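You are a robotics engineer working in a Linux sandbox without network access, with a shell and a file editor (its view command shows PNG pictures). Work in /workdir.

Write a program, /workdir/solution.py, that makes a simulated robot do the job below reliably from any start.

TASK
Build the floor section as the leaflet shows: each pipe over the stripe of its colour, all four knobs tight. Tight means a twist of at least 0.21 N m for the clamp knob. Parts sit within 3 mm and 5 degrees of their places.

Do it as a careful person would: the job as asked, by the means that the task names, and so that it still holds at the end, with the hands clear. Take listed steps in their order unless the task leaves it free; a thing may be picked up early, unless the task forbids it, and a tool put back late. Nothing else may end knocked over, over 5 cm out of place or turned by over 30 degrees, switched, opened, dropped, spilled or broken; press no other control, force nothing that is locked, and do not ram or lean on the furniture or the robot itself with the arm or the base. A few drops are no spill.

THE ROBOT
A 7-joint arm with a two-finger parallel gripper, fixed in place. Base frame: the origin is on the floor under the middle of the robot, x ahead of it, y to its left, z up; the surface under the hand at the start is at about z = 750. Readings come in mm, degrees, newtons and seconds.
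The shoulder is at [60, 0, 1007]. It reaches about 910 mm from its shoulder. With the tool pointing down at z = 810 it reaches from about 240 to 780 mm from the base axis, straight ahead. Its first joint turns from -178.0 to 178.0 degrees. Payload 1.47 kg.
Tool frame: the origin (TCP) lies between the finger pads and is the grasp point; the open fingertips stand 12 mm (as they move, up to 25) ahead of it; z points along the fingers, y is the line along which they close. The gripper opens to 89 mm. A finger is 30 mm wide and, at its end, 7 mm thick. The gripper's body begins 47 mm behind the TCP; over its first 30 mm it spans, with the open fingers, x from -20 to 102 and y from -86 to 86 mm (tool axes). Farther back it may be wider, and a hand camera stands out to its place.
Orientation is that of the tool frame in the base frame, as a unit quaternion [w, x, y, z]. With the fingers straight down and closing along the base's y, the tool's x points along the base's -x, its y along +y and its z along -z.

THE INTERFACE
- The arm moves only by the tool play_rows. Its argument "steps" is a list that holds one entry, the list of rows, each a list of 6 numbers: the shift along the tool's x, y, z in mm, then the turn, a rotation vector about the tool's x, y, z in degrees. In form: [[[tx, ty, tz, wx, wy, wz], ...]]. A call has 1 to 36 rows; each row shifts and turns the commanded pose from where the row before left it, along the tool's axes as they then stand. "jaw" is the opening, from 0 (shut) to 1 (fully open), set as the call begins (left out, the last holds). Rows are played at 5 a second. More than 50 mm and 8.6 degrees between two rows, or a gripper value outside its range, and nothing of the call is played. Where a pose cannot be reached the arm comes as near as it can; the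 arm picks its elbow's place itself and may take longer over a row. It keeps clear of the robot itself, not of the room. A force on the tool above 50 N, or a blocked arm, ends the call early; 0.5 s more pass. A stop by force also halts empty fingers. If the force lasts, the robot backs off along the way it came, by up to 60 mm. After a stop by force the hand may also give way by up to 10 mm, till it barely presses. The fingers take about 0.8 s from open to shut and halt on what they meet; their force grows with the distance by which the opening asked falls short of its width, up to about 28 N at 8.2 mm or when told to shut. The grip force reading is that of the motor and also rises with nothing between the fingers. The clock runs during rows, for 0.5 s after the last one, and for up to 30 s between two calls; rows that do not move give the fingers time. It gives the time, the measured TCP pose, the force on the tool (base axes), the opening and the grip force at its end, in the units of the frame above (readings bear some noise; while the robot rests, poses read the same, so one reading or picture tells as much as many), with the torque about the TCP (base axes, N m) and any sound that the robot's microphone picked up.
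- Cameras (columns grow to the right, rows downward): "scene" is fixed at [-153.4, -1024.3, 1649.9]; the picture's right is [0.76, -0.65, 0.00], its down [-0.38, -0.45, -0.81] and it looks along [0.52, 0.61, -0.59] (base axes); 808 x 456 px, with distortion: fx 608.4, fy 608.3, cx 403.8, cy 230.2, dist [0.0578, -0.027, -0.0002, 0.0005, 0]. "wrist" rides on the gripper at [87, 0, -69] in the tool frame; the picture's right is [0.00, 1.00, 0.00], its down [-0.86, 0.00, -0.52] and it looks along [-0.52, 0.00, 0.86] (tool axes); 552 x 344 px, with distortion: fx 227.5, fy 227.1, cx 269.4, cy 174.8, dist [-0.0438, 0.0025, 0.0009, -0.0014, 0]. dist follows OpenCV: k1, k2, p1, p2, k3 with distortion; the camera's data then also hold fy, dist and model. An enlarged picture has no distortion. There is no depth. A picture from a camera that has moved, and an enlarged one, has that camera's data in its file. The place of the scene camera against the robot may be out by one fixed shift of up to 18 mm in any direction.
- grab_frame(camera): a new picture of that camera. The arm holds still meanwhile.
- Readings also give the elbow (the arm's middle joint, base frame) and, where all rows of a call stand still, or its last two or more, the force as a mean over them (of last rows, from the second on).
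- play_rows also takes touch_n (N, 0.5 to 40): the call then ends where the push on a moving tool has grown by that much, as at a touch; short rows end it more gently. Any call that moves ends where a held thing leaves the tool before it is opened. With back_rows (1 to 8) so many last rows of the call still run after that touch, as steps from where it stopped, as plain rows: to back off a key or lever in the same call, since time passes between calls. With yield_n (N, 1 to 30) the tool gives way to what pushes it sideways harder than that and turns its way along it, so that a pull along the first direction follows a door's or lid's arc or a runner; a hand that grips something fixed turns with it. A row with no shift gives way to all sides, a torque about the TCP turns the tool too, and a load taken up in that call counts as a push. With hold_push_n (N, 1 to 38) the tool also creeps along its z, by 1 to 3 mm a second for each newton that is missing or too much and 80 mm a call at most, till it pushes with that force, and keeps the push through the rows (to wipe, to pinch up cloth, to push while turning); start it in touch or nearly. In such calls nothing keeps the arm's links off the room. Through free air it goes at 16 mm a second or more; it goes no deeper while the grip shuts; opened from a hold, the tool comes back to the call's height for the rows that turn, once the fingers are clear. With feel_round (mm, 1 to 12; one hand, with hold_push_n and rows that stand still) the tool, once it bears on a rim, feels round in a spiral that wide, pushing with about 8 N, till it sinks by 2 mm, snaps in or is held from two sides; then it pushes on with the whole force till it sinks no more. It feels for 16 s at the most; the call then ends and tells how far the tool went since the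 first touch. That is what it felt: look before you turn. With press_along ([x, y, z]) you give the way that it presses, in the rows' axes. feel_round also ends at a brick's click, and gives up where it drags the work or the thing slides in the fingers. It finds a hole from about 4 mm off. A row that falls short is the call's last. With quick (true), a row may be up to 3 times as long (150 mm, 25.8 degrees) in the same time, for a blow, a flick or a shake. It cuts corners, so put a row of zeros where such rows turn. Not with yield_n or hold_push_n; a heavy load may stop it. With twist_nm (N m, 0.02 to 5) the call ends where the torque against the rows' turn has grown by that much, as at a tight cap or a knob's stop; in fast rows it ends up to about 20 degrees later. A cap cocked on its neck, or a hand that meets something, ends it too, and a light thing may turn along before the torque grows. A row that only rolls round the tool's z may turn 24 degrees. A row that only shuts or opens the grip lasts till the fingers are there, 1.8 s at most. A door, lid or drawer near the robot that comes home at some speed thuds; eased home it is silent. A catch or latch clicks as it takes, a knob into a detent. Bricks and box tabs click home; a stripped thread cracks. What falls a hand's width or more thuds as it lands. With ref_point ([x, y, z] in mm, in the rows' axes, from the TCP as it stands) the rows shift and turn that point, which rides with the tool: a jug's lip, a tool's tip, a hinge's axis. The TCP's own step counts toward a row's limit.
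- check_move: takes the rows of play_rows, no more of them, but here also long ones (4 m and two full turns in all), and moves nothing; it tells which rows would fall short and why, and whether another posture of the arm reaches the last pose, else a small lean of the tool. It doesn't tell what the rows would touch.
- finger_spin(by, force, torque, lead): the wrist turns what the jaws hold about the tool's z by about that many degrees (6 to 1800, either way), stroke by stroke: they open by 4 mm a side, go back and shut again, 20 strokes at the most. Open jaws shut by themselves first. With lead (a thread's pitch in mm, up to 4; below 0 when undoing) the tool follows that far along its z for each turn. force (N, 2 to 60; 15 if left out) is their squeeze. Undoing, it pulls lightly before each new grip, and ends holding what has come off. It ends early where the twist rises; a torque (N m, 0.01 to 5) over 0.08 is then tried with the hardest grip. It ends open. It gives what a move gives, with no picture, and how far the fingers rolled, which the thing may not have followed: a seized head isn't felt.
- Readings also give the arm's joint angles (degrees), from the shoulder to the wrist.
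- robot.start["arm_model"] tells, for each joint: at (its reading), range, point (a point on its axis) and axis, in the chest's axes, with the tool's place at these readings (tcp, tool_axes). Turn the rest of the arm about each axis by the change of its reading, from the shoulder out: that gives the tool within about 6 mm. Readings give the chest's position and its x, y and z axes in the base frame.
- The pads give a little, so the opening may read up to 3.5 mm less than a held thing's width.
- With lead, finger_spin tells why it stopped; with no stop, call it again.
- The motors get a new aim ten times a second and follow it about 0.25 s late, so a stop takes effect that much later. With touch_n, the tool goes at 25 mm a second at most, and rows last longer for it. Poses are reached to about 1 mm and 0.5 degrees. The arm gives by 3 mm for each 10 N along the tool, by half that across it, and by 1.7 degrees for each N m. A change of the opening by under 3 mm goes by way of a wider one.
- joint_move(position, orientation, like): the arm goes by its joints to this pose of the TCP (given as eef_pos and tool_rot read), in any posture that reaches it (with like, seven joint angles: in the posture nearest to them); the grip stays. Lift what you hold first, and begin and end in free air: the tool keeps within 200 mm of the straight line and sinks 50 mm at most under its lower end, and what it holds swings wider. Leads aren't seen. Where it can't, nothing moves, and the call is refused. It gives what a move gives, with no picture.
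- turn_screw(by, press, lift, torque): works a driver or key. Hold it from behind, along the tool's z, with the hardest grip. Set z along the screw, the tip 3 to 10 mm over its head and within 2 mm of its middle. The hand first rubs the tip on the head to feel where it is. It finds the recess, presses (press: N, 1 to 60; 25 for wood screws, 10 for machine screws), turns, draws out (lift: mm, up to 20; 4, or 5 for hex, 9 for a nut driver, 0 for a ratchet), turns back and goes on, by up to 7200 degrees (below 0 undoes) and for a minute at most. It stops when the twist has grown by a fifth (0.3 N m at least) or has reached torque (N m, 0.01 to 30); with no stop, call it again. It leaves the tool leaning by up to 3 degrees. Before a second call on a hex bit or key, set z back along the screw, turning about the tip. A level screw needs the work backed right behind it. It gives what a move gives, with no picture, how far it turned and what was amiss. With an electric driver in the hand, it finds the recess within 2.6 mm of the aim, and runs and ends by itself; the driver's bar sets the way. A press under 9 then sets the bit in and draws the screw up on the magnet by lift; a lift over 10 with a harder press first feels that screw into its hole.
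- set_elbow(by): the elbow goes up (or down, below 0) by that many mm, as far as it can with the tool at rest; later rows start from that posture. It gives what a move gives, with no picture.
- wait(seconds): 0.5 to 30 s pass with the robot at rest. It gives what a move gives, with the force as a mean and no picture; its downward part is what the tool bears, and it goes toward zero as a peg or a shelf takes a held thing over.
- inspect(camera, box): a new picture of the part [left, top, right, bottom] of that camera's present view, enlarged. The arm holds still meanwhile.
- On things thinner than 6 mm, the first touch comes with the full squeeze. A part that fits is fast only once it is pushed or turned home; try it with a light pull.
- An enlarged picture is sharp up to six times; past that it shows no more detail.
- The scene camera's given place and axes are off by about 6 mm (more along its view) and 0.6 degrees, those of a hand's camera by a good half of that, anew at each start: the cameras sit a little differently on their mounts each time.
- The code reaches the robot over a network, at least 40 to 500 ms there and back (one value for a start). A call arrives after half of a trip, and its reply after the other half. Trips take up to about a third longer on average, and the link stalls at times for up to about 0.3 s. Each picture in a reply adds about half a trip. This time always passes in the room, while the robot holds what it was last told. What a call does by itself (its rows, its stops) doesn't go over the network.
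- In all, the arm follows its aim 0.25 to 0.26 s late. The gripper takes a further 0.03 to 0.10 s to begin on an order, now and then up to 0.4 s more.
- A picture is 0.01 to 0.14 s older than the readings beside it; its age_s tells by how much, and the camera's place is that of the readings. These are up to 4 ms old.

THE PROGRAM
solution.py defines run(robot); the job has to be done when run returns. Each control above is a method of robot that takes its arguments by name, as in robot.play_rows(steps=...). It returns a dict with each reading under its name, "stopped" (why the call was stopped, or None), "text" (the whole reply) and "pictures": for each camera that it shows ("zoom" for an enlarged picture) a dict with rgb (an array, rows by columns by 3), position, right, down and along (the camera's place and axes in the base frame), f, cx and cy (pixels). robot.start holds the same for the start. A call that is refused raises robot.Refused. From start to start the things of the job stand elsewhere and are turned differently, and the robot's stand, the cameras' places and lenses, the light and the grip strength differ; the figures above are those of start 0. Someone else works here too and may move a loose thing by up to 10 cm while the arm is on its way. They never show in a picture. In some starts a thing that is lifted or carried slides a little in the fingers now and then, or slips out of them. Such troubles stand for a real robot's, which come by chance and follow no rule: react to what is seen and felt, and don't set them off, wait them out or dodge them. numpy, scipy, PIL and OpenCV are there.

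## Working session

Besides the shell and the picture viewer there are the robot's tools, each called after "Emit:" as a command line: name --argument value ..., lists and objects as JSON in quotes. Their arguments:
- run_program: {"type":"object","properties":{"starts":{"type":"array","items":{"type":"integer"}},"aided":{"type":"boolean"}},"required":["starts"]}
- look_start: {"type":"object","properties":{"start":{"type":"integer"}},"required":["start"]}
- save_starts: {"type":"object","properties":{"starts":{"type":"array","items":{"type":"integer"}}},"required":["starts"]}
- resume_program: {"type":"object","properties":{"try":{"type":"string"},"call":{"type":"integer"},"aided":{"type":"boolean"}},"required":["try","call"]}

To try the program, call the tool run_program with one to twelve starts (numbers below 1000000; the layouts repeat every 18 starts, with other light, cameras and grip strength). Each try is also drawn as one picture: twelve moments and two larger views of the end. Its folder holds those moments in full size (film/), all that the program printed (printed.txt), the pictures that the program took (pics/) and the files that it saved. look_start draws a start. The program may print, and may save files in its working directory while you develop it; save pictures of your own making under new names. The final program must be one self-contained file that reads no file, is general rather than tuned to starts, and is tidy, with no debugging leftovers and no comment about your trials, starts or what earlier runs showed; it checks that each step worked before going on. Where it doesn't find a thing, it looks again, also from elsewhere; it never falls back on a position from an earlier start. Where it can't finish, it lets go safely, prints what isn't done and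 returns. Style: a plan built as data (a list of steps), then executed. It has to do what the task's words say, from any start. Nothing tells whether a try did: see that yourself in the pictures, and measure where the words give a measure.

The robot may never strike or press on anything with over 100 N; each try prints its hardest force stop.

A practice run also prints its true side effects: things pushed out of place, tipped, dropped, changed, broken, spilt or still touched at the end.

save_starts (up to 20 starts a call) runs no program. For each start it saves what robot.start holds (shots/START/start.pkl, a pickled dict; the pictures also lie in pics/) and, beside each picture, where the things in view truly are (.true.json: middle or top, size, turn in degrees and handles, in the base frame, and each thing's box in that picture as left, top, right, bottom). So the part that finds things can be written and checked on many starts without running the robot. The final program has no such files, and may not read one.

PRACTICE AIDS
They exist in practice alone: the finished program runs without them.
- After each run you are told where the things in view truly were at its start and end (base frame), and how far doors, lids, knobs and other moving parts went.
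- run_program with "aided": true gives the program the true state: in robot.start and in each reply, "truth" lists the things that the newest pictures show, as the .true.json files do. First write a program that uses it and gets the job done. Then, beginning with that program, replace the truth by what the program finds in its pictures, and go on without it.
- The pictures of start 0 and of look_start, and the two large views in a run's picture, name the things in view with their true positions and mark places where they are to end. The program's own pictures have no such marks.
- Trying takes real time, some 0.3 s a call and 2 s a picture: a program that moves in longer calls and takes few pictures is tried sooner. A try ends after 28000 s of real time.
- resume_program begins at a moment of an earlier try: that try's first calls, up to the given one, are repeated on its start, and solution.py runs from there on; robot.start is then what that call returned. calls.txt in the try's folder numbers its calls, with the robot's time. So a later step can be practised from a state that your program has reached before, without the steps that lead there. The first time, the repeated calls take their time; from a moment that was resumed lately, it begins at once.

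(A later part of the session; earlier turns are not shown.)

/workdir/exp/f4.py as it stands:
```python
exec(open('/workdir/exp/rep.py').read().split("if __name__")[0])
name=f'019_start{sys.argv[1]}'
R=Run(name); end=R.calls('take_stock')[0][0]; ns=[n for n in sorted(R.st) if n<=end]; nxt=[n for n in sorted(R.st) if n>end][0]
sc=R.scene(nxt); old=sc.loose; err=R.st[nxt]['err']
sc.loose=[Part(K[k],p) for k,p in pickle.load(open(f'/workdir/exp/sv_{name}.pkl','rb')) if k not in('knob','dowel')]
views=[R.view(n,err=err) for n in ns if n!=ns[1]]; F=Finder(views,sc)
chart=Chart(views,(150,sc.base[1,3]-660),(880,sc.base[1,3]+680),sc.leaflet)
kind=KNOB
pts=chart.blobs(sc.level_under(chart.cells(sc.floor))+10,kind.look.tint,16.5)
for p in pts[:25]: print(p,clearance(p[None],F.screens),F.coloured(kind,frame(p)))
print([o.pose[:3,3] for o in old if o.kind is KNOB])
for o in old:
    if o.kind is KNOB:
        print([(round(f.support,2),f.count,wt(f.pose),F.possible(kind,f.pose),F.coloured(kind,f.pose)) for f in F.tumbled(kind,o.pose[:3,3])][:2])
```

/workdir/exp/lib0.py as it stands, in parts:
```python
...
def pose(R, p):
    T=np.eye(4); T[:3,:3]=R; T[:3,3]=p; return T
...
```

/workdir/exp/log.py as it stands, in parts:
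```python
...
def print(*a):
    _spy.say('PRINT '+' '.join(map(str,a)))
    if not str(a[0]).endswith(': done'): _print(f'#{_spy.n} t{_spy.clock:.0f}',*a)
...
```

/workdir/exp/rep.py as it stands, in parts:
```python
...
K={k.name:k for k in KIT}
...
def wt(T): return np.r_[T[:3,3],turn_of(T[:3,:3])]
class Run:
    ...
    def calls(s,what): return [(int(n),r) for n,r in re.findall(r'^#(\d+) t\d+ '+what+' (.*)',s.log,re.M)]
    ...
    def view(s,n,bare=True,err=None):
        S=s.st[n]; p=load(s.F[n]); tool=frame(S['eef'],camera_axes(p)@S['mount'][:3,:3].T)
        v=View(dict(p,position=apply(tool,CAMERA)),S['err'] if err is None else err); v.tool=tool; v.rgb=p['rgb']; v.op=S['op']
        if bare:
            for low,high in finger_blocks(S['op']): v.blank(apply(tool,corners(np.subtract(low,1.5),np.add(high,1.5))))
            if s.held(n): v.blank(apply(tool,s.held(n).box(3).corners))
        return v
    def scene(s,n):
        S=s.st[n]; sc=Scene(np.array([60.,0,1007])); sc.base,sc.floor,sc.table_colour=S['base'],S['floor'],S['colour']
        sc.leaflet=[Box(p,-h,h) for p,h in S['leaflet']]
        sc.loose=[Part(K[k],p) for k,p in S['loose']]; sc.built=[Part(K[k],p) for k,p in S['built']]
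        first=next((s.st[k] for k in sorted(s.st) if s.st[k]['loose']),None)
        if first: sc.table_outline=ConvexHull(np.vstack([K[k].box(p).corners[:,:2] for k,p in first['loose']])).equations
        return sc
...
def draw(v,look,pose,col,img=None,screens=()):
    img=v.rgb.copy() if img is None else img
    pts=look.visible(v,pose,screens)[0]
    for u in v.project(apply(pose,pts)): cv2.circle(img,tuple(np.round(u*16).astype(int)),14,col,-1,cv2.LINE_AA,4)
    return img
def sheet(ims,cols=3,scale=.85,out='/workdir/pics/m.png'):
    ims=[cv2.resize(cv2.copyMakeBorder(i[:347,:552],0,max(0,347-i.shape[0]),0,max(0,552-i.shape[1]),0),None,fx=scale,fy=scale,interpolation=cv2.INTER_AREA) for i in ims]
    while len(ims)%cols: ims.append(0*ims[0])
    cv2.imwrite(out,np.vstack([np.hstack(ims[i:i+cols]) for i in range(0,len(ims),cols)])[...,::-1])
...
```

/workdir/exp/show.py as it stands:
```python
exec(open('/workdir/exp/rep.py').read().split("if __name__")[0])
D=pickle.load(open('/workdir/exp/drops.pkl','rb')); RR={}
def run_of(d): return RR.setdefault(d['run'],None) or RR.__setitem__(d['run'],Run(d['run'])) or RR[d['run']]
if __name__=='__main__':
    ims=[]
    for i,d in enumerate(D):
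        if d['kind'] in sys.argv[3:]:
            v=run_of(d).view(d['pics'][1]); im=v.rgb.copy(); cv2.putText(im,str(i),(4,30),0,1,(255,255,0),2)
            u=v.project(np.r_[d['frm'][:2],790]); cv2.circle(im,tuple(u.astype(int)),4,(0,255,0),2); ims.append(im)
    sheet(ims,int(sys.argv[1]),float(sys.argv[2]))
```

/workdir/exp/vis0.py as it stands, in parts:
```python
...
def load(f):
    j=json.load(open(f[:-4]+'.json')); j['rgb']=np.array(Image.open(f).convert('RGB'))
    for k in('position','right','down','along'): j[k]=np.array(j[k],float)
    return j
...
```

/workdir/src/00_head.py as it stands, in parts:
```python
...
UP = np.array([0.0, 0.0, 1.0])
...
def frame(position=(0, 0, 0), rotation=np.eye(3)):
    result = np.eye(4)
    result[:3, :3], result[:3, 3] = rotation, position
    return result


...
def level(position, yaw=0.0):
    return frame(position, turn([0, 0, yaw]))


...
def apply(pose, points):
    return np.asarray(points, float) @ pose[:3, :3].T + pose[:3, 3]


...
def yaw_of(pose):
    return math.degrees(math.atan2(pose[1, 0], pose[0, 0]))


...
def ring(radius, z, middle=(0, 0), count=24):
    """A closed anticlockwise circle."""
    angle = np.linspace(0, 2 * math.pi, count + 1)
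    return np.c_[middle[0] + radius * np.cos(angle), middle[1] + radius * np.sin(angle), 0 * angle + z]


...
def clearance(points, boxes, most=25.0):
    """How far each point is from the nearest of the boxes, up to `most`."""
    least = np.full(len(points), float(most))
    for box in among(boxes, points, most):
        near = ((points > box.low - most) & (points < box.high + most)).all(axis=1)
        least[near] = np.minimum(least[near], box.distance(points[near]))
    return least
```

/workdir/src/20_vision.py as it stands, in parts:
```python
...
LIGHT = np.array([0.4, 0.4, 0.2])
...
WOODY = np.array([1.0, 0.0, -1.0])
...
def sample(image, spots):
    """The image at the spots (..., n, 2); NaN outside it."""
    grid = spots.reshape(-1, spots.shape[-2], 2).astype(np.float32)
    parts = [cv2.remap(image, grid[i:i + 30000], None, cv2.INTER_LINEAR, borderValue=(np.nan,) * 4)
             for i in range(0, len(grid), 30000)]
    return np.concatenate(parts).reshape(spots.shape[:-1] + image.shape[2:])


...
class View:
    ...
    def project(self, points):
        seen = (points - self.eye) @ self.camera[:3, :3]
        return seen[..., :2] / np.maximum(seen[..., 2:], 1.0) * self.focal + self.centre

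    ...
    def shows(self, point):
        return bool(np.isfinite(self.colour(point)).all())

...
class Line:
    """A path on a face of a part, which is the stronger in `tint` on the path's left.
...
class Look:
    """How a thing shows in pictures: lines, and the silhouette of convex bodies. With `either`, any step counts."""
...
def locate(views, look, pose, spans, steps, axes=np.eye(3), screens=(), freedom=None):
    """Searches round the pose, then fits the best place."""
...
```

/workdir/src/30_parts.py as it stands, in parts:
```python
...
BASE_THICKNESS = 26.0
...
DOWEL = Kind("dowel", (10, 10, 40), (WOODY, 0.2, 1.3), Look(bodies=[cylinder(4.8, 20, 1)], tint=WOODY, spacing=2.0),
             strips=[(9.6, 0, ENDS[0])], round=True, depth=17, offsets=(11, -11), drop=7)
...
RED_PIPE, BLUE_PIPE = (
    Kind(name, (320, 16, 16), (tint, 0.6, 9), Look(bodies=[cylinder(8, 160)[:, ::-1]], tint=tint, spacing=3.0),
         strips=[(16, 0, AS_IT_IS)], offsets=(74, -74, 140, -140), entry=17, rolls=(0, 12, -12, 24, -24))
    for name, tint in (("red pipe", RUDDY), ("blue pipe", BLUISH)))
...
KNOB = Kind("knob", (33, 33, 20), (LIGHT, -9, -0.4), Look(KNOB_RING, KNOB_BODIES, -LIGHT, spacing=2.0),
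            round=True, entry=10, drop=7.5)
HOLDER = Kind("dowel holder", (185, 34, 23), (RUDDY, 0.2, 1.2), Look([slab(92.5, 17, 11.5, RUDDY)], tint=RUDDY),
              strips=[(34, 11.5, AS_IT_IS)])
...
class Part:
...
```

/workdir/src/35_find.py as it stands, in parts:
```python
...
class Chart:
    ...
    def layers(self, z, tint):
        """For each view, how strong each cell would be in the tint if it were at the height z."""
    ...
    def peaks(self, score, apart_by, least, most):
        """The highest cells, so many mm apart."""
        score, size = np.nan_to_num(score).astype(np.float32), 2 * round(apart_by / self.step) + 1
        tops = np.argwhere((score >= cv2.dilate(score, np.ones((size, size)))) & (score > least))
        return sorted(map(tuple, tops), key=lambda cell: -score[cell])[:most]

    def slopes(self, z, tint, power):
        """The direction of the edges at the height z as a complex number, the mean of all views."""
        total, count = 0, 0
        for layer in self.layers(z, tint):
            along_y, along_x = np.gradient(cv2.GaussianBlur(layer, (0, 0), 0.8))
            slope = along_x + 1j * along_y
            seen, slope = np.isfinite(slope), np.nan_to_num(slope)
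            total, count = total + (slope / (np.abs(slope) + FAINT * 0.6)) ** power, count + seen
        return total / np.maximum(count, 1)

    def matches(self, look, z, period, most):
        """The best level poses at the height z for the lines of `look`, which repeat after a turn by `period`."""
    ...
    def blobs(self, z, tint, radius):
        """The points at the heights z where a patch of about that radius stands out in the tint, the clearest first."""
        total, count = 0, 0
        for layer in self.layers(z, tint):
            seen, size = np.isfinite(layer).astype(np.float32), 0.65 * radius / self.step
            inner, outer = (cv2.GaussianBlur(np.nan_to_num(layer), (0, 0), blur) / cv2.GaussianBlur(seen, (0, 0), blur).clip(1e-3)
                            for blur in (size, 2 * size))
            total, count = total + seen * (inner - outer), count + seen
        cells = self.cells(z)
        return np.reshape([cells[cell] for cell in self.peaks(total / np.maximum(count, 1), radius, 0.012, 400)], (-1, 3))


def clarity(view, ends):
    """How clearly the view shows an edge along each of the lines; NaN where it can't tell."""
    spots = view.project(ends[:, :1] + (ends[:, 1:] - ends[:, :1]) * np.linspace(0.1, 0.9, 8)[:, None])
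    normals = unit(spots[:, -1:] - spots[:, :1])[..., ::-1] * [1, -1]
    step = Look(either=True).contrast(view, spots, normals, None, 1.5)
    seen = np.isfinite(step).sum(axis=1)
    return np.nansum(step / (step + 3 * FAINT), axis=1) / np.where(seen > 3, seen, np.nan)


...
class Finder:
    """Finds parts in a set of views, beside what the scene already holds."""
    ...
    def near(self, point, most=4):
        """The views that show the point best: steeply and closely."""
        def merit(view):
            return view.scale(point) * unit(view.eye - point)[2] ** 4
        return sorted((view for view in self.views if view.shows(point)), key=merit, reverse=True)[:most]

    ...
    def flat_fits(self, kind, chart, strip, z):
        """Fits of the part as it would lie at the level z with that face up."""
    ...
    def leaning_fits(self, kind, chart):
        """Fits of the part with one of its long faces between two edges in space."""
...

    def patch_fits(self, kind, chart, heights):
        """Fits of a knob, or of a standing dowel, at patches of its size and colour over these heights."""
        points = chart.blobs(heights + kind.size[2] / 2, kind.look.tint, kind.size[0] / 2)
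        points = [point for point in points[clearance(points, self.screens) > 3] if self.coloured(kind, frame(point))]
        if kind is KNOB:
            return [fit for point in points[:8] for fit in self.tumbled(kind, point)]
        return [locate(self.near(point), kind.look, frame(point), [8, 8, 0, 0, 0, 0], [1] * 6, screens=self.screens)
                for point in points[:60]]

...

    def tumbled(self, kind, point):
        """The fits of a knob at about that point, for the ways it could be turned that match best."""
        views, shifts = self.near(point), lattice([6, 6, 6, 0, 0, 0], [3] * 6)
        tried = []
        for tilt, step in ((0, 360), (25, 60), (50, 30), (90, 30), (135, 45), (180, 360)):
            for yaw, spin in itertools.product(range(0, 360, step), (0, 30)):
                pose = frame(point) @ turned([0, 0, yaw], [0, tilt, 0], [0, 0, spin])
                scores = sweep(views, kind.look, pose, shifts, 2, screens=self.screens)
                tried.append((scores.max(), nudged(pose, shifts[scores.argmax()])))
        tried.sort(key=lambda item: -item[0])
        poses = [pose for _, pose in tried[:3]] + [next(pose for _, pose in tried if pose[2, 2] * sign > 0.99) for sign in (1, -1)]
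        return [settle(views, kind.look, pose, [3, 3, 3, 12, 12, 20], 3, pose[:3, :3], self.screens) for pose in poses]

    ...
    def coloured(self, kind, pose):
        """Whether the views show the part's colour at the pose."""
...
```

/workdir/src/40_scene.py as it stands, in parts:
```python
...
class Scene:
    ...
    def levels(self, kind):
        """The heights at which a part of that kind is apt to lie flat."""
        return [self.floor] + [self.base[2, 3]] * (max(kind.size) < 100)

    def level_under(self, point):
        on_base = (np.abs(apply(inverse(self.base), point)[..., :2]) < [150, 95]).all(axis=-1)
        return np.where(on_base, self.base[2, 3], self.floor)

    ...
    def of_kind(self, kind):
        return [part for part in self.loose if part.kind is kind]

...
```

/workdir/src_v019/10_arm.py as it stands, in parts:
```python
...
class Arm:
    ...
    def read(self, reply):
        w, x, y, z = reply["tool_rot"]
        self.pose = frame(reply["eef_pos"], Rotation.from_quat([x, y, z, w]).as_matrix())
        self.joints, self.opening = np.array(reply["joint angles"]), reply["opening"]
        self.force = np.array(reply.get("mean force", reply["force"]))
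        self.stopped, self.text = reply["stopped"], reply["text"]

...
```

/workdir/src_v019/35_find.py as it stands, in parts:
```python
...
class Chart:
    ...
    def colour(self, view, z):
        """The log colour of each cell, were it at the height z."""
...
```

```bash
cd /workdir && python3 - <<'E'
s=open('src/35_find.py').read()
a=s.index("        total, count = 0, 0\n        for layer in self.layers(z, tint):\n            seen, size"); b=s.index("def clarity(")
s=s[:a]+'''        total, count, size = 0, 0, radius / self.step
        for layer in self.layers(z, tint):
            seen = np.isfinite(layer).astype(np.float32)
            inner = cv2.GaussianBlur(np.nan_to_num(layer), (0, 0), 0.4 * size) / cv2.GaussianBlur(seen, (0, 0), 0.4 * size).clip(1e-3)
            round_about = np.sort([np.roll(inner, np.round(way[:2]).astype(int), (0, 1)) for way in ring(1.8 * size, 0, count=8)[1:]], axis=0)
            total, count = total + seen * (inner - round_about[5]), count + seen
        cells = self.cells(z)
        return np.reshape([cells[cell] for cell in self.peaks(total / np.maximum(count, 1), radius, 0.03, 400)], (-1, 3))


'''+s[b:]
open('src/35_find.py','w').write(s)
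E
export OMP_NUM_THREADS=1; python3 exp/f4.py 19 | head -12; time python3 exp/f3.py
```

```text
[402.  380.4 760.1] [25.] True
[346.  288.4 760.1] [25.] True
[354.   34.4 760.1] [25.] True
[180.  -79.6 760.1] [25.] True
[172.  466.4 760.1] [25.] True
[180.  -17.6 760.1] [25.] True
[354.  518.4 760.1] [25.] True
[254.  514.4 760.1] [25.] True
[180.  160.4 760.1] [25.] True
[196.  510.4 760.1] [25.] False
[572.  516.4 760.1] [25.] True
[182.   46.4 760.1] [25.] True
19; red pipe 4s: 0.92; blue pipe 4s: 0.97; joist 3s: 0.99 0.99 0.96; batten 5s: 0.99 0.92; dowel holder 5s: 0.75(d99 [265 219 762]); guard 2s: 0.97 0.99 0.99; knob 15s: 1.00 0.99 1.00 MISS [array([204,  58, 760])]; dowel 2s: 0.98 0.93 1.00 0.95 1.00 0.94
21; red pipe 4s: 0.92; blue pipe 6s: 0.83; joist 3s: 0.99 0.97 0.97; batten 5s: 0.99 0.97; dowel holder 4s: 0.83/t7(d5 [263 -13 764]) MISS [array([264, -17, 761])]; guard 2s: 1.00 1.00 1.00; knob 17s: 1.00 1.00(d2 [618 320 762]) 1.00 MISS [array([202, 233, 760])]; dowel 5s: 1.00 1.00 1.00 0.98 0.90 0.68/t3(d2 [196  82 771])
22; red pipe 4s: 0.99; blue pipe 7s: 0.79; joist 3s: 0.97 0.97 0.93; batten 4s: 0.98 0.97; dowel holder 3s: 0.80/t2(d3 [265 370 759]); guard 2s: 0.99 1.00 0.99; knob 4s: 1.00 1.00 1.00 1.00(d2 [349 481 762]); dowel 5s: 0.99 0.98 1.00 1.00 1.00 0.81
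23; red pipe 4s: 0.96; blue pipe 6s: 0.97; joist 3s: 0.96 0.98 0.92; batten 4s: 0.98 0.98; dowel holder 4s: 0.74/t7(d99 [365 320 760]); guard 2s: 0.99 0.99 0.96; knob 4s: 1.00 0.95 1.00 1.00; dowel 2s: 1.00 1.00 0.98 0.93 0.99 0.99
24; red pipe 5s: 0.95; blue pipe 5s: 0.96; joist 3s: 0.98 0.92 0.96; batten 5s: 0.99 0.97; dowel holder 6s: 0.78/t4(d99 [265 320 760]) MISS [array([289,  17, 762])]; guard 2s: 1.00 0.99 1.00; knob 5s: 1.00 1.00 1.00 1.00; dowel 2s: 1.00 1.00 1.00 1.00 0.99 1.00
26; red pipe 5s: 0.95; blue pipe 7s: 0.99; joist 3s: 0.98 0.98 0.95; batten 5s: 0.98 0.99; dowel holder 4s: 0.77/t4(d99 [315 220 759]); guard 2s: 1.00 1.00 0.98; knob 5s: 1.00(d2 [371 232 762]) 1.00(d2 [378 322 762]) 0.99 1.00; dowel 5s: 1.00 1.00 1.00 1.00 0.78 0.82
28; red pipe 5s: 0.96; blue pipe 5s: 0.91; joist 20s: 0.94 0.95 0.83; batten 5s: 0.96 0.97; dowel holder 4s: 0.64/t10(d99 [351  71 766]) MISS [array([366, 420, 762])]; guard 2s: 1.00 1.00 1.00; knob 5s: 1.00(d2 [433 473 762]) 1.00 1.00(d2 [499 459 762]) 1.00; dowel 2s: 0.98 0.94 0.90 0.88 1.00 1.00
30; red pipe 5s: 0.93; blue pipe 5s: 0.96; joist 4s: 0.97 0.98 0.92; batten 5s: 0.97 0.99/t1; dowel holder 7s: 0.77/t7(d15 [322 -27 766]) MISS [array([321, -12, 762])]; guard 2s: 1.00 1.00 0.97; knob 5s: 1.00 1.00 1.00(d2 [533 536 762]) 1.00; dowel 2s: 1.00 0.99 0.92 0.94 0.94 1.00
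34; red pipe 8s: 0.94; blue pipe 6s: 0.84; joist 4s: 0.98 0.96 0.89; batten 5s: 0.98 0.98; dowel holder 4s: 0.87(d4 [315 320 757]); guard 2s: 0.99 0.99 1.00; knob 5s: 1.00 1.00 1.00 0.98; dowel 6s: 1.00 0.90 0.98 1.00 0.91/t90 0.71
real	3m12.119s
user	5m40.529s
sys	0m2.217s
```

```bash
cd /workdir && cat >> exp/f4.py <<'E'
z=sc.level_under(chart.cells(sc.floor))+10
L=np.nanmean(list(chart.layers(z,LIGHT)),axis=0); L=np.nan_to_num((L-np.nanmedian(L))*100+170).clip(0,255).astype(np.uint8)
im=cv2.cvtColor(L,cv2.COLOR_GRAY2BGR)
for i,p in enumerate(pts[:20]): cv2.circle(im,tuple(((p[:2]-chart.low)/2).astype(int)),10,(0,0,255) if i<8 else (0,255,0),1)
cv2.imwrite('/workdir/pics/m.png',cv2.resize(im.transpose(1,0,2),None,fx=2,fy=2))
E
export OMP_NUM_THREADS=1; python3 exp/f4.py 19 >/dev/null 2>&1; ls -la pics/m.png
```

```text
-rw-r--r-- 1 agent agent 522285 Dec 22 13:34 pics/m.png
```

View /workdir/pics/m.png

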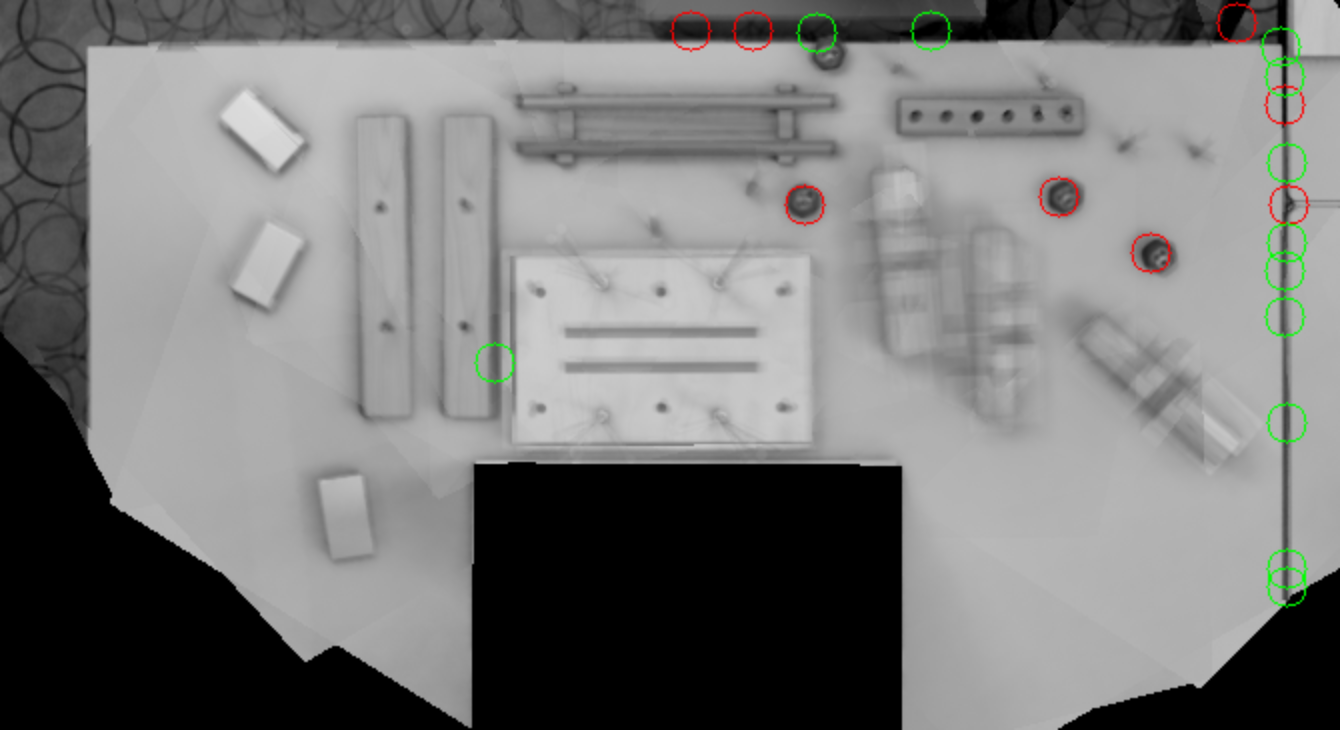

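```bash
cd /workdir && cat src_v019/35_find.py | sed -n 1,140p
```

```text
# ----------------------------------------------------------------------------- finding things

class Chart:
    """A grid over a part of the table, in which views are laid over one another."""

    def __init__(self, low, high, screens=(), step=2.0):
        self.low, self.high, self.screens, self.step = low, high, screens, step
        self.xy = np.stack(np.meshgrid(np.arange(low[0], high[0], step), np.arange(low[1], high[1], step)), axis=-1)

    def colour(self, view, z):
        """The log colour of each cell, were it at the height z."""
        cells = np.dstack([self.xy, np.full(self.xy.shape[:2], z)])
        colours = view.colour(cells)
        seen = np.isfinite(colours[..., 0])
        for box in self.screens:
            seen[seen] = ~box.hides(view.eye, cells[seen])
        colours[~seen] = np.nan
        return colours

    def covers(self, pose):
        return bool((pose[:2, 3] > self.low).all() and (pose[:2, 3] < self.high).all())

    def slopes(self, views, z, tint, power):
        """The direction of the edges at the height z as a complex number, the mean of all views."""
        total, count = 0, 0
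        for view in views:
            along_y, along_x = np.gradient(cv2.GaussianBlur((self.colour(view, z) @ tint), (0, 0), 0.8))
            slope = along_x + 1j * along_y
            seen, slope = np.isfinite(slope), np.nan_to_num(slope)
            total, count = total + (slope / (np.abs(slope) + FAINT * 0.6)) ** power, count + seen
        return total / np.maximum(count, 1)

    def matches(self, views, z, look, yaws, most):
        """The best level poses for the lines of `look`, which lie at the height z."""
        points, outward, tints, _ = look.marks.transpose(1, 0, 2)
        power = 2 if look.either else 1
        fields = [(self.slopes(views, z, tint, power), (tints == tint).all(axis=1)) for tint in np.unique(tints, axis=0)]
        spots, inward = points[:, 0] + 1j * points[:, 1], -outward[:, 0] - 1j * outward[:, 1]
        margin = int(np.abs(spots).max() / self.step) + 2
        fields = [(np.pad(values.astype(np.complex64), margin), chosen) for values, chosen in fields]
        rows, columns = self.xy.shape[:2]
        best, best_yaw = np.full((rows, columns), -1.0, np.float32), np.zeros((rows, columns))
        for yaw in yaws:
            spin, score = np.exp(1j * math.radians(yaw)), np.zeros((rows, columns), np.float32)
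            for values, chosen in fields:
                for cell, normal in zip(np.round(spots[chosen] * spin / self.step), (inward[chosen] * spin) ** power):
                    x, y = int(cell.real) + margin, int(cell.imag) + margin
                    window = values[y:y + rows, x:x + columns]
                    score += window.real * np.float32(normal.real) + window.imag * np.float32(normal.imag)
            best_yaw[score > best] = yaw
            best = np.maximum(best, score)
        return [(self.xy[cell], best_yaw[cell]) for cell in peaks(best / len(points), round(14 / self.step), 0.12, most)]


def peaks(score, radius, least, most):
    score = np.nan_to_num(score).astype(np.float32)
    tops = np.argwhere((score >= cv2.dilate(score, np.ones((2 * radius + 1,) * 2))) & (score > least))
    return sorted(map(tuple, tops), key=lambda cell: -score[cell])[:most]


def disc(diameter):
    size = 2 * round(diameter / 2) + 1
    return cv2.getStructuringElement(cv2.MORPH_ELLIPSE, (size, size))


def lying(position, yaw):
    """The pose of a dowel that lies on its side."""
    return frame(position, turn([0, 0, yaw]) @ turn([0, 90, 0]))


def table_like(colours):
    """The share of the colours, given against the table's, that could be the table in light or shade."""
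    colours = colours[np.isfinite(colours[:, 0])]
    return np.mean((np.abs(colours @ WOODY) < 0.16) & (colours @ LIGHT > -0.65)) if len(colours) else 1.0


class Finder:
    """Finds parts that rest on a level surface in a set of views."""

    def __init__(self, views, table_colour, screens=(), floor=TABLE):
        self.views, self.table_colour, self.screens, self.floor = views, table_colour, screens, floor

    def near(self, point, most=3):
        """The views that show the point best: steeply and closely."""
        def merit(view):
            return view.scale(point) * unit(view.eye - point)[2] ** 4
        return sorted((view for view in self.views if view.shows(point)), key=merit, reverse=True)[:most]

    def polish(self, kind, pose, span=4.0, swing=None):
        """Fits a part near the pose; None if no view shows it or its colour is wrong."""
        views = self.near(pose[:3, 3])
        if not views:
            return None
        if kind in (RED_PIPE, BLUE_PIPE):
            twists, axes = lattice([100, 4, 8, 0, 0, 0], [2, 2, 8, 1, 1, 1]), turn([0, 0, yaw_of(pose)])
            props = pose[2, 3] + twists[:, 2] - self.floor - kind.size[2] / 2
            twists = twists[(props > -3) & (props < 11) if props.min() < 5 else twists[:, 2] == 0]
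            pose = nudged(pose, twists[sweep(views, kind.look, pose, twists, 1.5, axes, self.screens).argmax()], axes)
        step = max(1.0, span / 8)
        spin = min(5.0, math.degrees(2 * step / kind.size[0]))
        if swing is None:
            swing = 30 if kind is KNOB else 3 * spin
        if kind is DOWEL:
            swing = 0 if pose[2, 2] > 0.9 else max(swing, 20)
        fit = locate(views, kind.look, pose, [span, span, 0, 0, 0, swing], [step, step, 1, 1, 1, spin],
                     screens=self.screens, freedom=[span, span, 0, 0, 0, swing])
        tint, least, most = kind.shade
        inside = apply(fit.pose, np.outer(np.linspace(-0.4, 0.4, 9), [kind.size[0], 0, 0]) + UP * kind.size[2] * 0.4)
        shades = np.concatenate([(view.colour(inside) - self.table_colour) @ tint for view in views])
        shades = shades[np.isfinite(shades)]
        if not len(shades) or not least < np.median(shades) < most or fit.count < 15:
            return None
        return Part(kind, fit.pose, fit.support)

    def on_table(self, part):
        """Whether what lies round the part has the table's colour, for the most part."""
        half = np.divide(part.kind.size, 2) + 9
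        round_it = apply(part.pose, shell(-half, half, 6)) * [1, 1, 0] + UP * self.floor
        round_it = round_it[part.box(4).distance(round_it) > 2]
        colours = [np.zeros((0, 3))]
        for view in self.near(part.pose[:3, 3]):
            hidden = np.any([box.hides(view.eye, round_it) for box in [*self.screens, part.box(1)]], axis=0)
            if not hidden.all():
                colours.append(view.colour(round_it[~hidden]) - view.brightness() - self.table_colour)
        return table_like(np.vstack(colours)) >= (0.4 if part.upright() else 0.6)

    def guesses(self, kind, chart):
        if kind is DOWEL:
            return self.dowel_guesses(chart)
        if kind is KNOB:
            return self.knob_guesses(chart)
        x, y, z = np.divide(kind.size, 2)
        look, top = kind.look, z
        if look.body is not None:
            look, top = Look([(rectangle(-x, x, -y, y, 0), look.tint, look.tint)], spacing=8.0), 0
        yaws = np.arange(0, 180, min(4.0, math.degrees(2.8 / x)))
        return [level([*xy, self.floor + prop + z], yaw) for prop in kind.props
                for xy, yaw in chart.matches(self.views, self.floor + prop + z + top, look, yaws, KIT[kind] * 2 + 3)]
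```

```bash
cd /workdir && python3 - <<'E'
s=open('src/35_find.py').read()
a=s.index("    def patch_fits("); b=s.index("    def tumbled(")
s=s[:a]+'''    def dowel_fits(self, chart):
        """Fits of standing dowels, at patches of their size and colour."""
        points = chart.blobs(self.scene.level_under(chart.cells(self.scene.floor)) + 20, WOODY, 5)
        points = [point for point in points[clearance(points, self.screens) > 3] if self.coloured(DOWEL, frame(point))]
        return [locate(self.near(point), DOWEL.look, frame(point), [8, 8, 0, 0, 0, 0], [1] * 6, screens=self.screens)
                for point in points[:60]]

    def knob_fits(self, chart, z):
        """Fits of knobs at the dark discs above the level z."""
        discs = [pose for pose in chart.matches(Look([Line(ring(15.5, 0), -LIGHT)]), z + 15, 1, 60)
                 if clearance(pose[None, :3, 3], self.screens)[0] > 3 and self.coloured(KNOB, pose)]
        return [fit for pose in discs[:6] for fit in self.tumbled(KNOB, pose[:3, 3] - 4 * UP)]

    def rough_fits(self, kind, chart):
        """Lists of fits, for the likeliest ways to rest first."""
        if kind is DOWEL:
            yield self.dowel_fits(chart)
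        if kind is KNOB:
            for rise in (0, BASE_THICKNESS, 55, 85, 105):
                yield self.knob_fits(chart, self.scene.floor + rise)
        for strip, z in itertools.product(kind.strips, self.scene.levels(kind)):
            yield self.flat_fits(kind, chart, strip, z)
        if kind.strips:
            yield self.leaning_fits(kind, chart)

'''+s[b:]
a=s.index("        total, count, size = 0, 0, radius / self.step"); b=s.index("        cells = self.cells(z)\n        return np.reshape")
s=s[:a]+'''        total, count = 0, 0
        for layer in self.layers(z, tint):
            seen, size = np.isfinite(layer).astype(np.float32), 0.65 * radius / self.step
            inner, outer = (cv2.GaussianBlur(np.nan_to_num(layer), (0, 0), blur) / cv2.GaussianBlur(seen, (0, 0), blur).clip(1e-3)
                            for blur in (size, 2 * size))
            total, count = total + seen * (inner - outer), count + seen
'''+s[b:]
s=s.replace("radius, 0.03, 400)","radius, 0.012, 400)")
open('src/35_find.py','w').write(s)
E
export OMP_NUM_THREADS=1; time python3 exp/f3.py | sed 's/.*guard/guard/'; time python3 exp/f1.py 5 0.55 knob
```

```text
guard 2s: 0.97 0.99 0.99; knob 12s: 1.00 0.99 1.00 MISS [array([204,  58, 760])]; dowel 2s: 0.98 0.93 1.00 0.95 1.00 0.94
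guard 2s: 1.00 1.00 1.00; knob 11s: 1.00 1.00(d2 [618 320 762]) 1.00 0.87; dowel 5s: 1.00 1.00 1.00 0.98 0.90 0.68/t3(d2 [196  82 771])
guard 2s: 0.99 1.00 0.99; knob 4s: 1.00 1.00 1.00 1.00(d2 [349 481 762]); dowel 6s: 0.99 0.98 1.00 1.00 1.00 0.81
guard 2s: 0.99 0.99 0.96; knob 3s: 1.00 0.95 1.00 1.00; dowel 2s: 1.00 1.00 0.98 0.93 0.99 0.99
guard 2s: 1.00 0.99 1.00; knob 4s: 1.00 1.00 1.00 1.00; dowel 2s: 1.00 1.00 1.00 1.00 0.99 1.00
guard 2s: 1.00 1.00 0.98; knob 4s: 1.00(d2 [371 232 762]) 1.00(d2 [378 322 762]) 0.99 1.00; dowel 5s: 1.00 1.00 1.00 1.00 0.78 0.82
guard 2s: 1.00 1.00 1.00; knob 4s: 1.00(d2 [433 473 762]) 1.00 1.00(d2 [499 459 762]) 1.00; dowel 2s: 0.98 0.94 0.90 0.88 1.00 1.00
guard 2s: 1.00 1.00 0.97; knob 3s: 1.00 1.00 1.00(d2 [533 536 762]) 1.00; dowel 2s: 1.00 0.99 0.92 0.94 0.94 1.00
guard 2s: 0.99 0.99 1.00; knob 4s: 1.00 1.00 1.00 0.98; dowel 6s: 1.00 0.90 0.98 1.00 0.91/t90 0.71
10 2s | 1.00 n342 [369  38 760] t0
11 3s | 0.95 n353 [368  38 760] t0
12 3s | 0.97 n189 [595  84 760] t180
13 3s | 0.99 n236 [369  38 760] t0
22 2s | 0.95 n43 [549 -73 765] t177
23 14s
24 13s
25 13s | 0.64 n212 [285   9 774] t168
33 3s | 1.00 n349 [326 297 760] t0
34 3s | 1.00 n348 [327 297 760] t0
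35 3s | 0.98 n128 [339 102 786] t180
44 12s | 0.95 n348 [485  -9 870] t0
45 2s | 1.00 n266 [578 233 760] t0
46 2s | 1.00 n342 [576 232 760] t0
54 2s | 1.00 n217 [282 199 760] t0
55 12s
56 3s | 1.00 n209 [542 255 760] t180
57 3s | 1.00 n217 [542 255 760] t180
65 14s | 0.81 n202 [550  48 857] t129
66 2s | 1.00 n214 [477 220 759] t180
67 3s | 1.00 n213 [476 221 759] t180
76 9s | 0.95 n346 [538 266 847] t23
77 5s | 0.96 n200 [465 374 769] t120
86 10s | 0.65 n195 [568 104 874] t146
87 3s | 1.00 n344 [371 331 760] t0
88 3s | 1.00 n344 [370 331 760] t0
89 2s | 1.00 n181 [370 330 760] t0
98 4s | 1.00 n151 [661 184 769] t123
99 2s | 1.00 n214 [574 384 760] t180
100 2s | 0.96 n344 [351  -2 760] t0
real	3m10.644s
user	5m40.745s
sys	0m1.881s

real	1m23.667s
user	2m40.243s
sys	0m0.760s
```

```bash
cd /workdir && python3 - <<'E'
s=open('exp/f4.py').read()
s=s[:s.index("pts=chart.blobs")]+'''
for p in chart.matches(Look([Line(ring(15.5, 0), -LIGHT)]), sc.floor + 15, 1, 20): print(p[:3,3],clearance(p[None,:3,3],F.screens),F.coloured(KNOB,p))
'''
open('exp/f4.py','w').write(s)
E
export OMP_NUM_THREADS=1; python3 exp/f4.py 19
```

```text
[350.   32.4 765.1] [25.] True
[346.  292.4 765.1] [25.] True
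[404.  386.4 765.1] [25.] True
[180.  196.4 765.1] [25.] True
[176.  454.4 765.1] [25.] True
[392.  370.4 765.1] [25.] True
[256.  138.4 765.1] [-8.] False
[272.  136.4 765.1] [-8.] True
[300.   54.4 765.1] [-3.9] False
[180.  -99.6 765.1] [25.] True
[182.  504.4 765.1] [25.] True
[180.  158.4 765.1] [25.] True
[252.   54.4 765.1] [-6.1] False
[256.  300.4 765.1] [-8.] True
[ 248.  -241.6  765.1] [-5.7] False
[272.  302.4 765.1] [-8.] True
[174.  270.4 765.1] [25.] True
[ 300.  -241.6  765.1] [-4.3] False
[212.   66.4 765.1] [25.] True
[ 314.  -205.6  765.1] [9.7] False
```

View /workdir/pics/m.png

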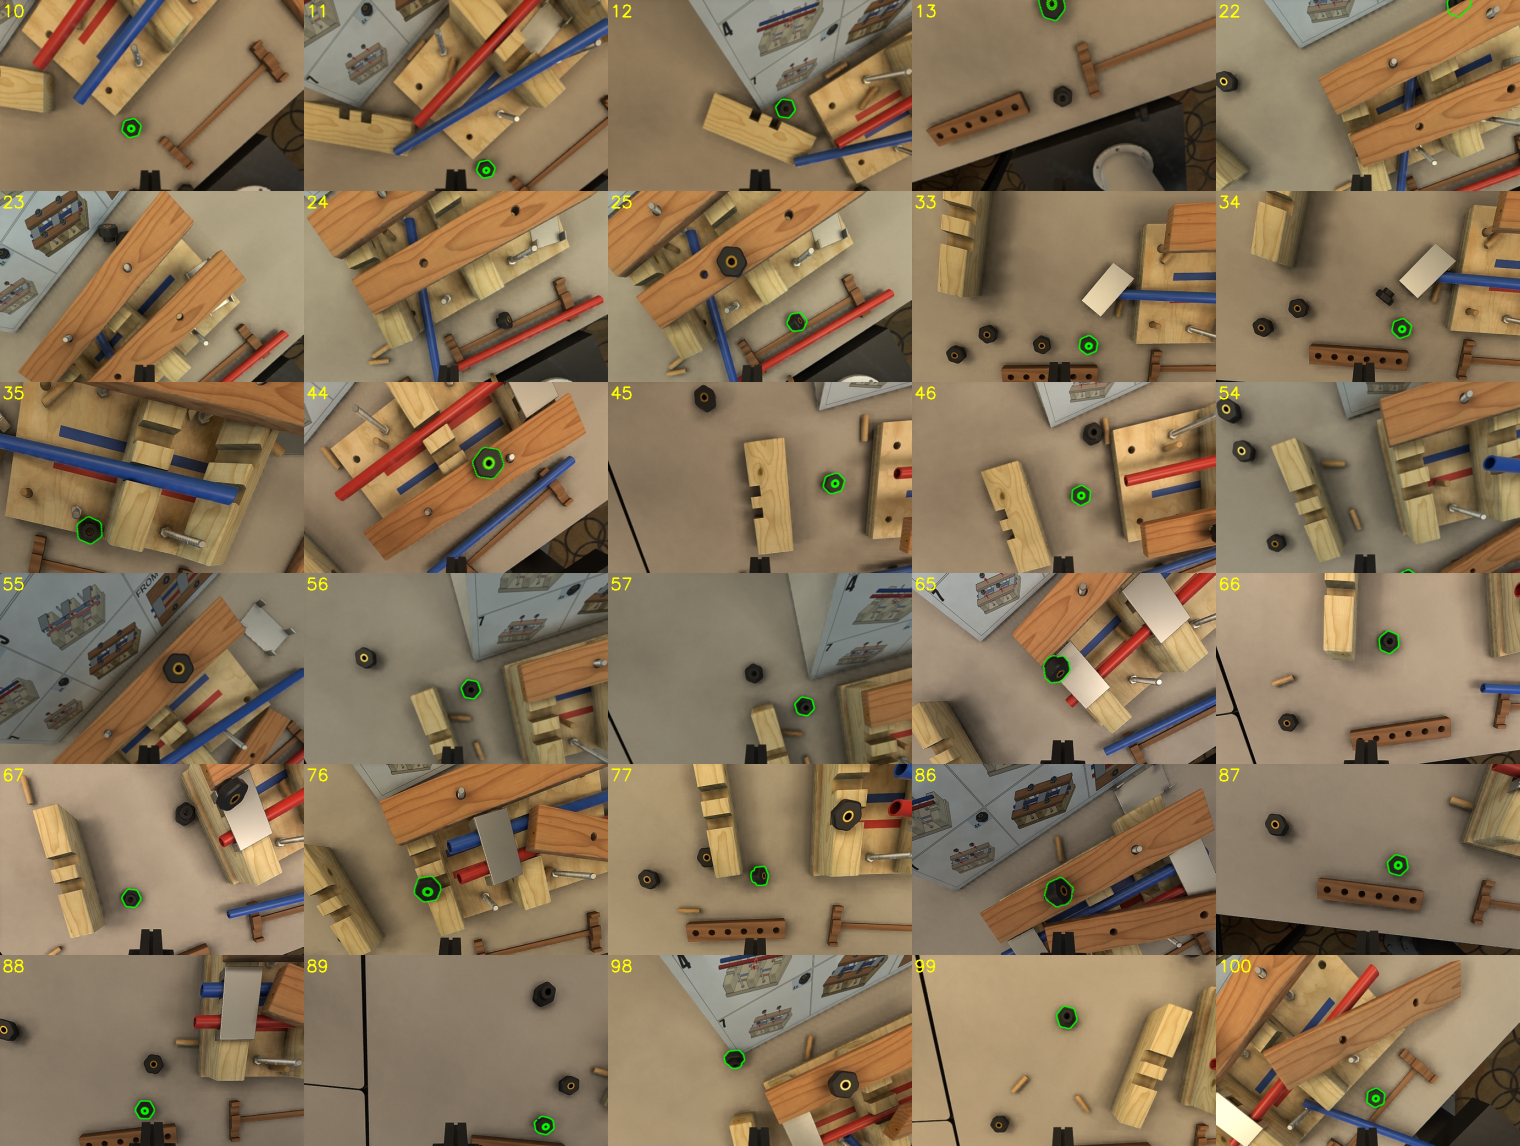

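```bash
cd /workdir && python3 - <<'E'
import json,glob
seen={}
for f in sorted(glob.glob('shots/*/pics/*.true.json')):
    d=json.load(open(f)); T=d if isinstance(d,list) else d.get('things',d)
    for t in T:
        n=t['name'].split(' ',1)[-1] if t['name'].split()[0] in('first','second','third','fourth','fifth','sixth') else t['name']
        seen.setdefault(n,[]).append((f.split('/')[1],t))
for n,v in seen.items():
    if 'holder' in n or 'rest' in n or 'rack' in n or 'block' in n:
        for k,t in v[:8]: print(k,{a:b for a,b in t.items() if a!='box'})
print(list(seen))
E
cat > exp/f5.py <<'E'
exec(open('/workdir/exp/rep.py').read().split("if __name__")[0])
ims=[]
for k in (19,23,24,28):
    name=f'019_start{k}'; R=Run(name); end=R.calls('take_stock')[0][0]; ns=[n for n in sorted(R.st) if n<=end]; nxt=[n for n in sorted(R.st) if n>end][0]
    sc=R.scene(nxt); err=R.st[nxt]['err']; sc.loose=[Part(K[a],p) for a,p in pickle.load(open(f'/workdir/exp/sv_{name}.pkl','rb'))]
    views=[R.view(n,err=err) for n in ns if n!=ns[1]]; F=Finder(views,sc)
    for kind in (HOLDER,BLUE_PIPE):
        p=sc.of_kind(kind)[0]; v=F.near(p.pose[:3,3])[0]; im=draw(v,kind.look,p.pose,(0,255,0)); u=v.project(p.pose[:3,3]).astype(int)
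        M=np.float32([[2,0,276-2*u[0]],[0,2,172-2*u[1]]]); ims.append(cv2.warpAffine(im,M,(552,344)))
sheet(ims,2,1)
E
python3 exp/f5.py
```

```text
['floor section base', 'fluted dowel', 'notched joist', 'pipe guard', 'red pipe', 'blue pipe', 'floor batten']
```

View /workdir/pics/m.png

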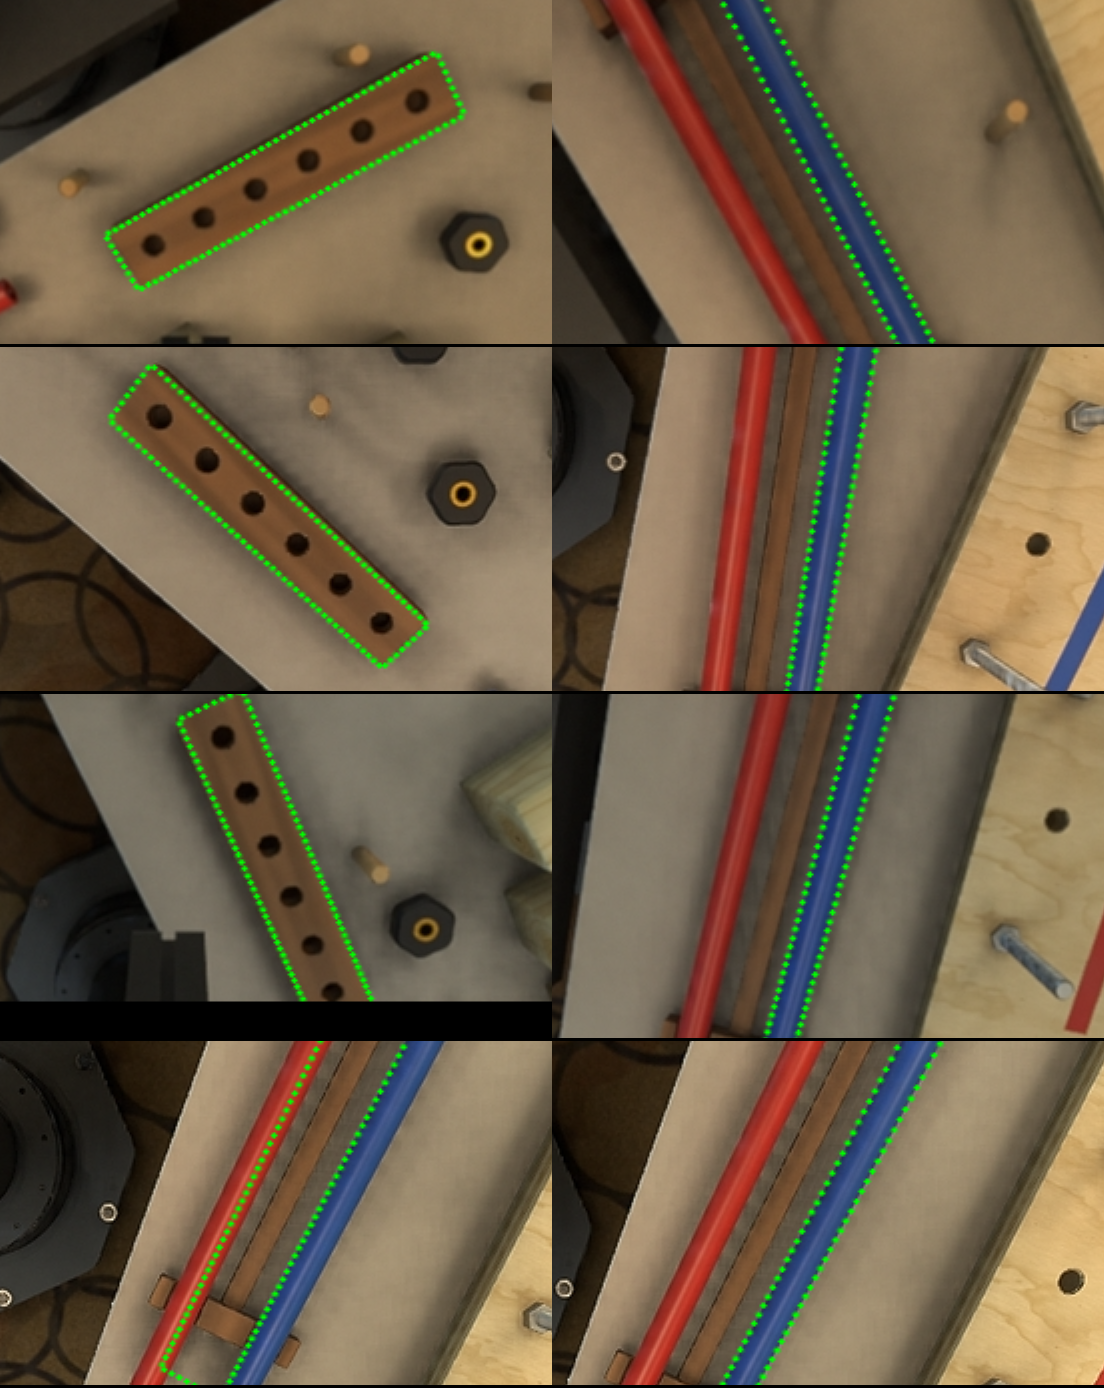

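```bash
cd /workdir && cat > exp/f5.py <<'E'
exec(open('/workdir/exp/rep.py').read().split("if __name__")[0])
ims=[]
def ortho(v,pose,z,w=130,h=55,s=4):
    xy=np.stack(np.meshgrid(np.arange(-w,w,1/s),np.arange(-h,h,1/s)),-1); P=apply(pose,np.dstack([xy,0*xy[...,0]])); P[...,2]=z
    im=np.nan_to_num(sample(v.rgb.astype(np.float32),v.project(P))).astype(np.uint8).copy()
    for x in range(-120,121,10): cv2.line(im,(int((x+w)*s),0),(int((x+w)*s),14 if x%50==0 else 6),(0,255,0),1)
    for y in range(-50,51,10): cv2.line(im,(0,int((y+h)*s)),(14 if y==0 else 6,int((y+h)*s)),(0,255,0),1)
    return im
for k in (19,23):
    name=f'019_start{k}'; R=Run(name); end=R.calls('take_stock')[0][0]; ns=[n for n in sorted(R.st) if n<=end]; nxt=[n for n in sorted(R.st) if n>end][0]
    sc=R.scene(nxt); err=R.st[nxt]['err']; sc.loose=[Part(K[a],p) for a,p in pickle.load(open(f'/workdir/exp/sv_{name}.pkl','rb'))]
    views=[R.view(n,err=err) for n in ns if n!=ns[1]]; F=Finder(views,sc)
    p=sc.of_kind(HOLDER)[0]; P=level(p.pose[:3,3],yaw_of(p.pose)); print(wt(p.pose),sc.floor)
    a,b=sc.of_kind(RED_PIPE)[0].pose,sc.of_kind(BLUE_PIPE)[0].pose; print(wt(a),wt(b)); Q=level((a[:3,3]+b[:3,3])/2,yaw_of(a))
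    ims.append(np.hstack([ortho(F.near(P[:3,3])[0],P,sc.floor+23),ortho(F.near(P[:3,3])[1],P,sc.floor+23)]))
    later=[R.view(n) for n in sorted(R.st) if n>end and not any('pipe' in x for x,_ in R.st[n]['loose'])]
    later=[v for v in later if v.shows(apply(Q,[100,0,0])) and v.shows(apply(Q,[-100,0,0]))] or views
    G=Finder(later,sc).near(Q[:3,3])
    ims.append(np.hstack([ortho(G[0],Q,sc.floor+14),ortho(G[-1],Q,sc.floor+14)]))
cv2.imwrite('/workdir/pics/m.png',cv2.resize(np.vstack(ims),None,fx=.75,fy=.75)[...,::-1])
E
python3 exp/f5.py
```

```text
[264.8 219.1 761.6   0.   -0.   90. ] 750.0655128583819
[250.2 -94.9 765.9   0.2  -0.2  90. ] [296.1 -94.6 767.2  -0.2   0.2  90.1]
[365.3 319.9 759.5  -6.   -5.5  89.9] 750.0655128583819
[340.3   7.5 767.2  -0.    0.   95.5] [386.3  12.  767.4  -0.1   0.1  95.5]
```

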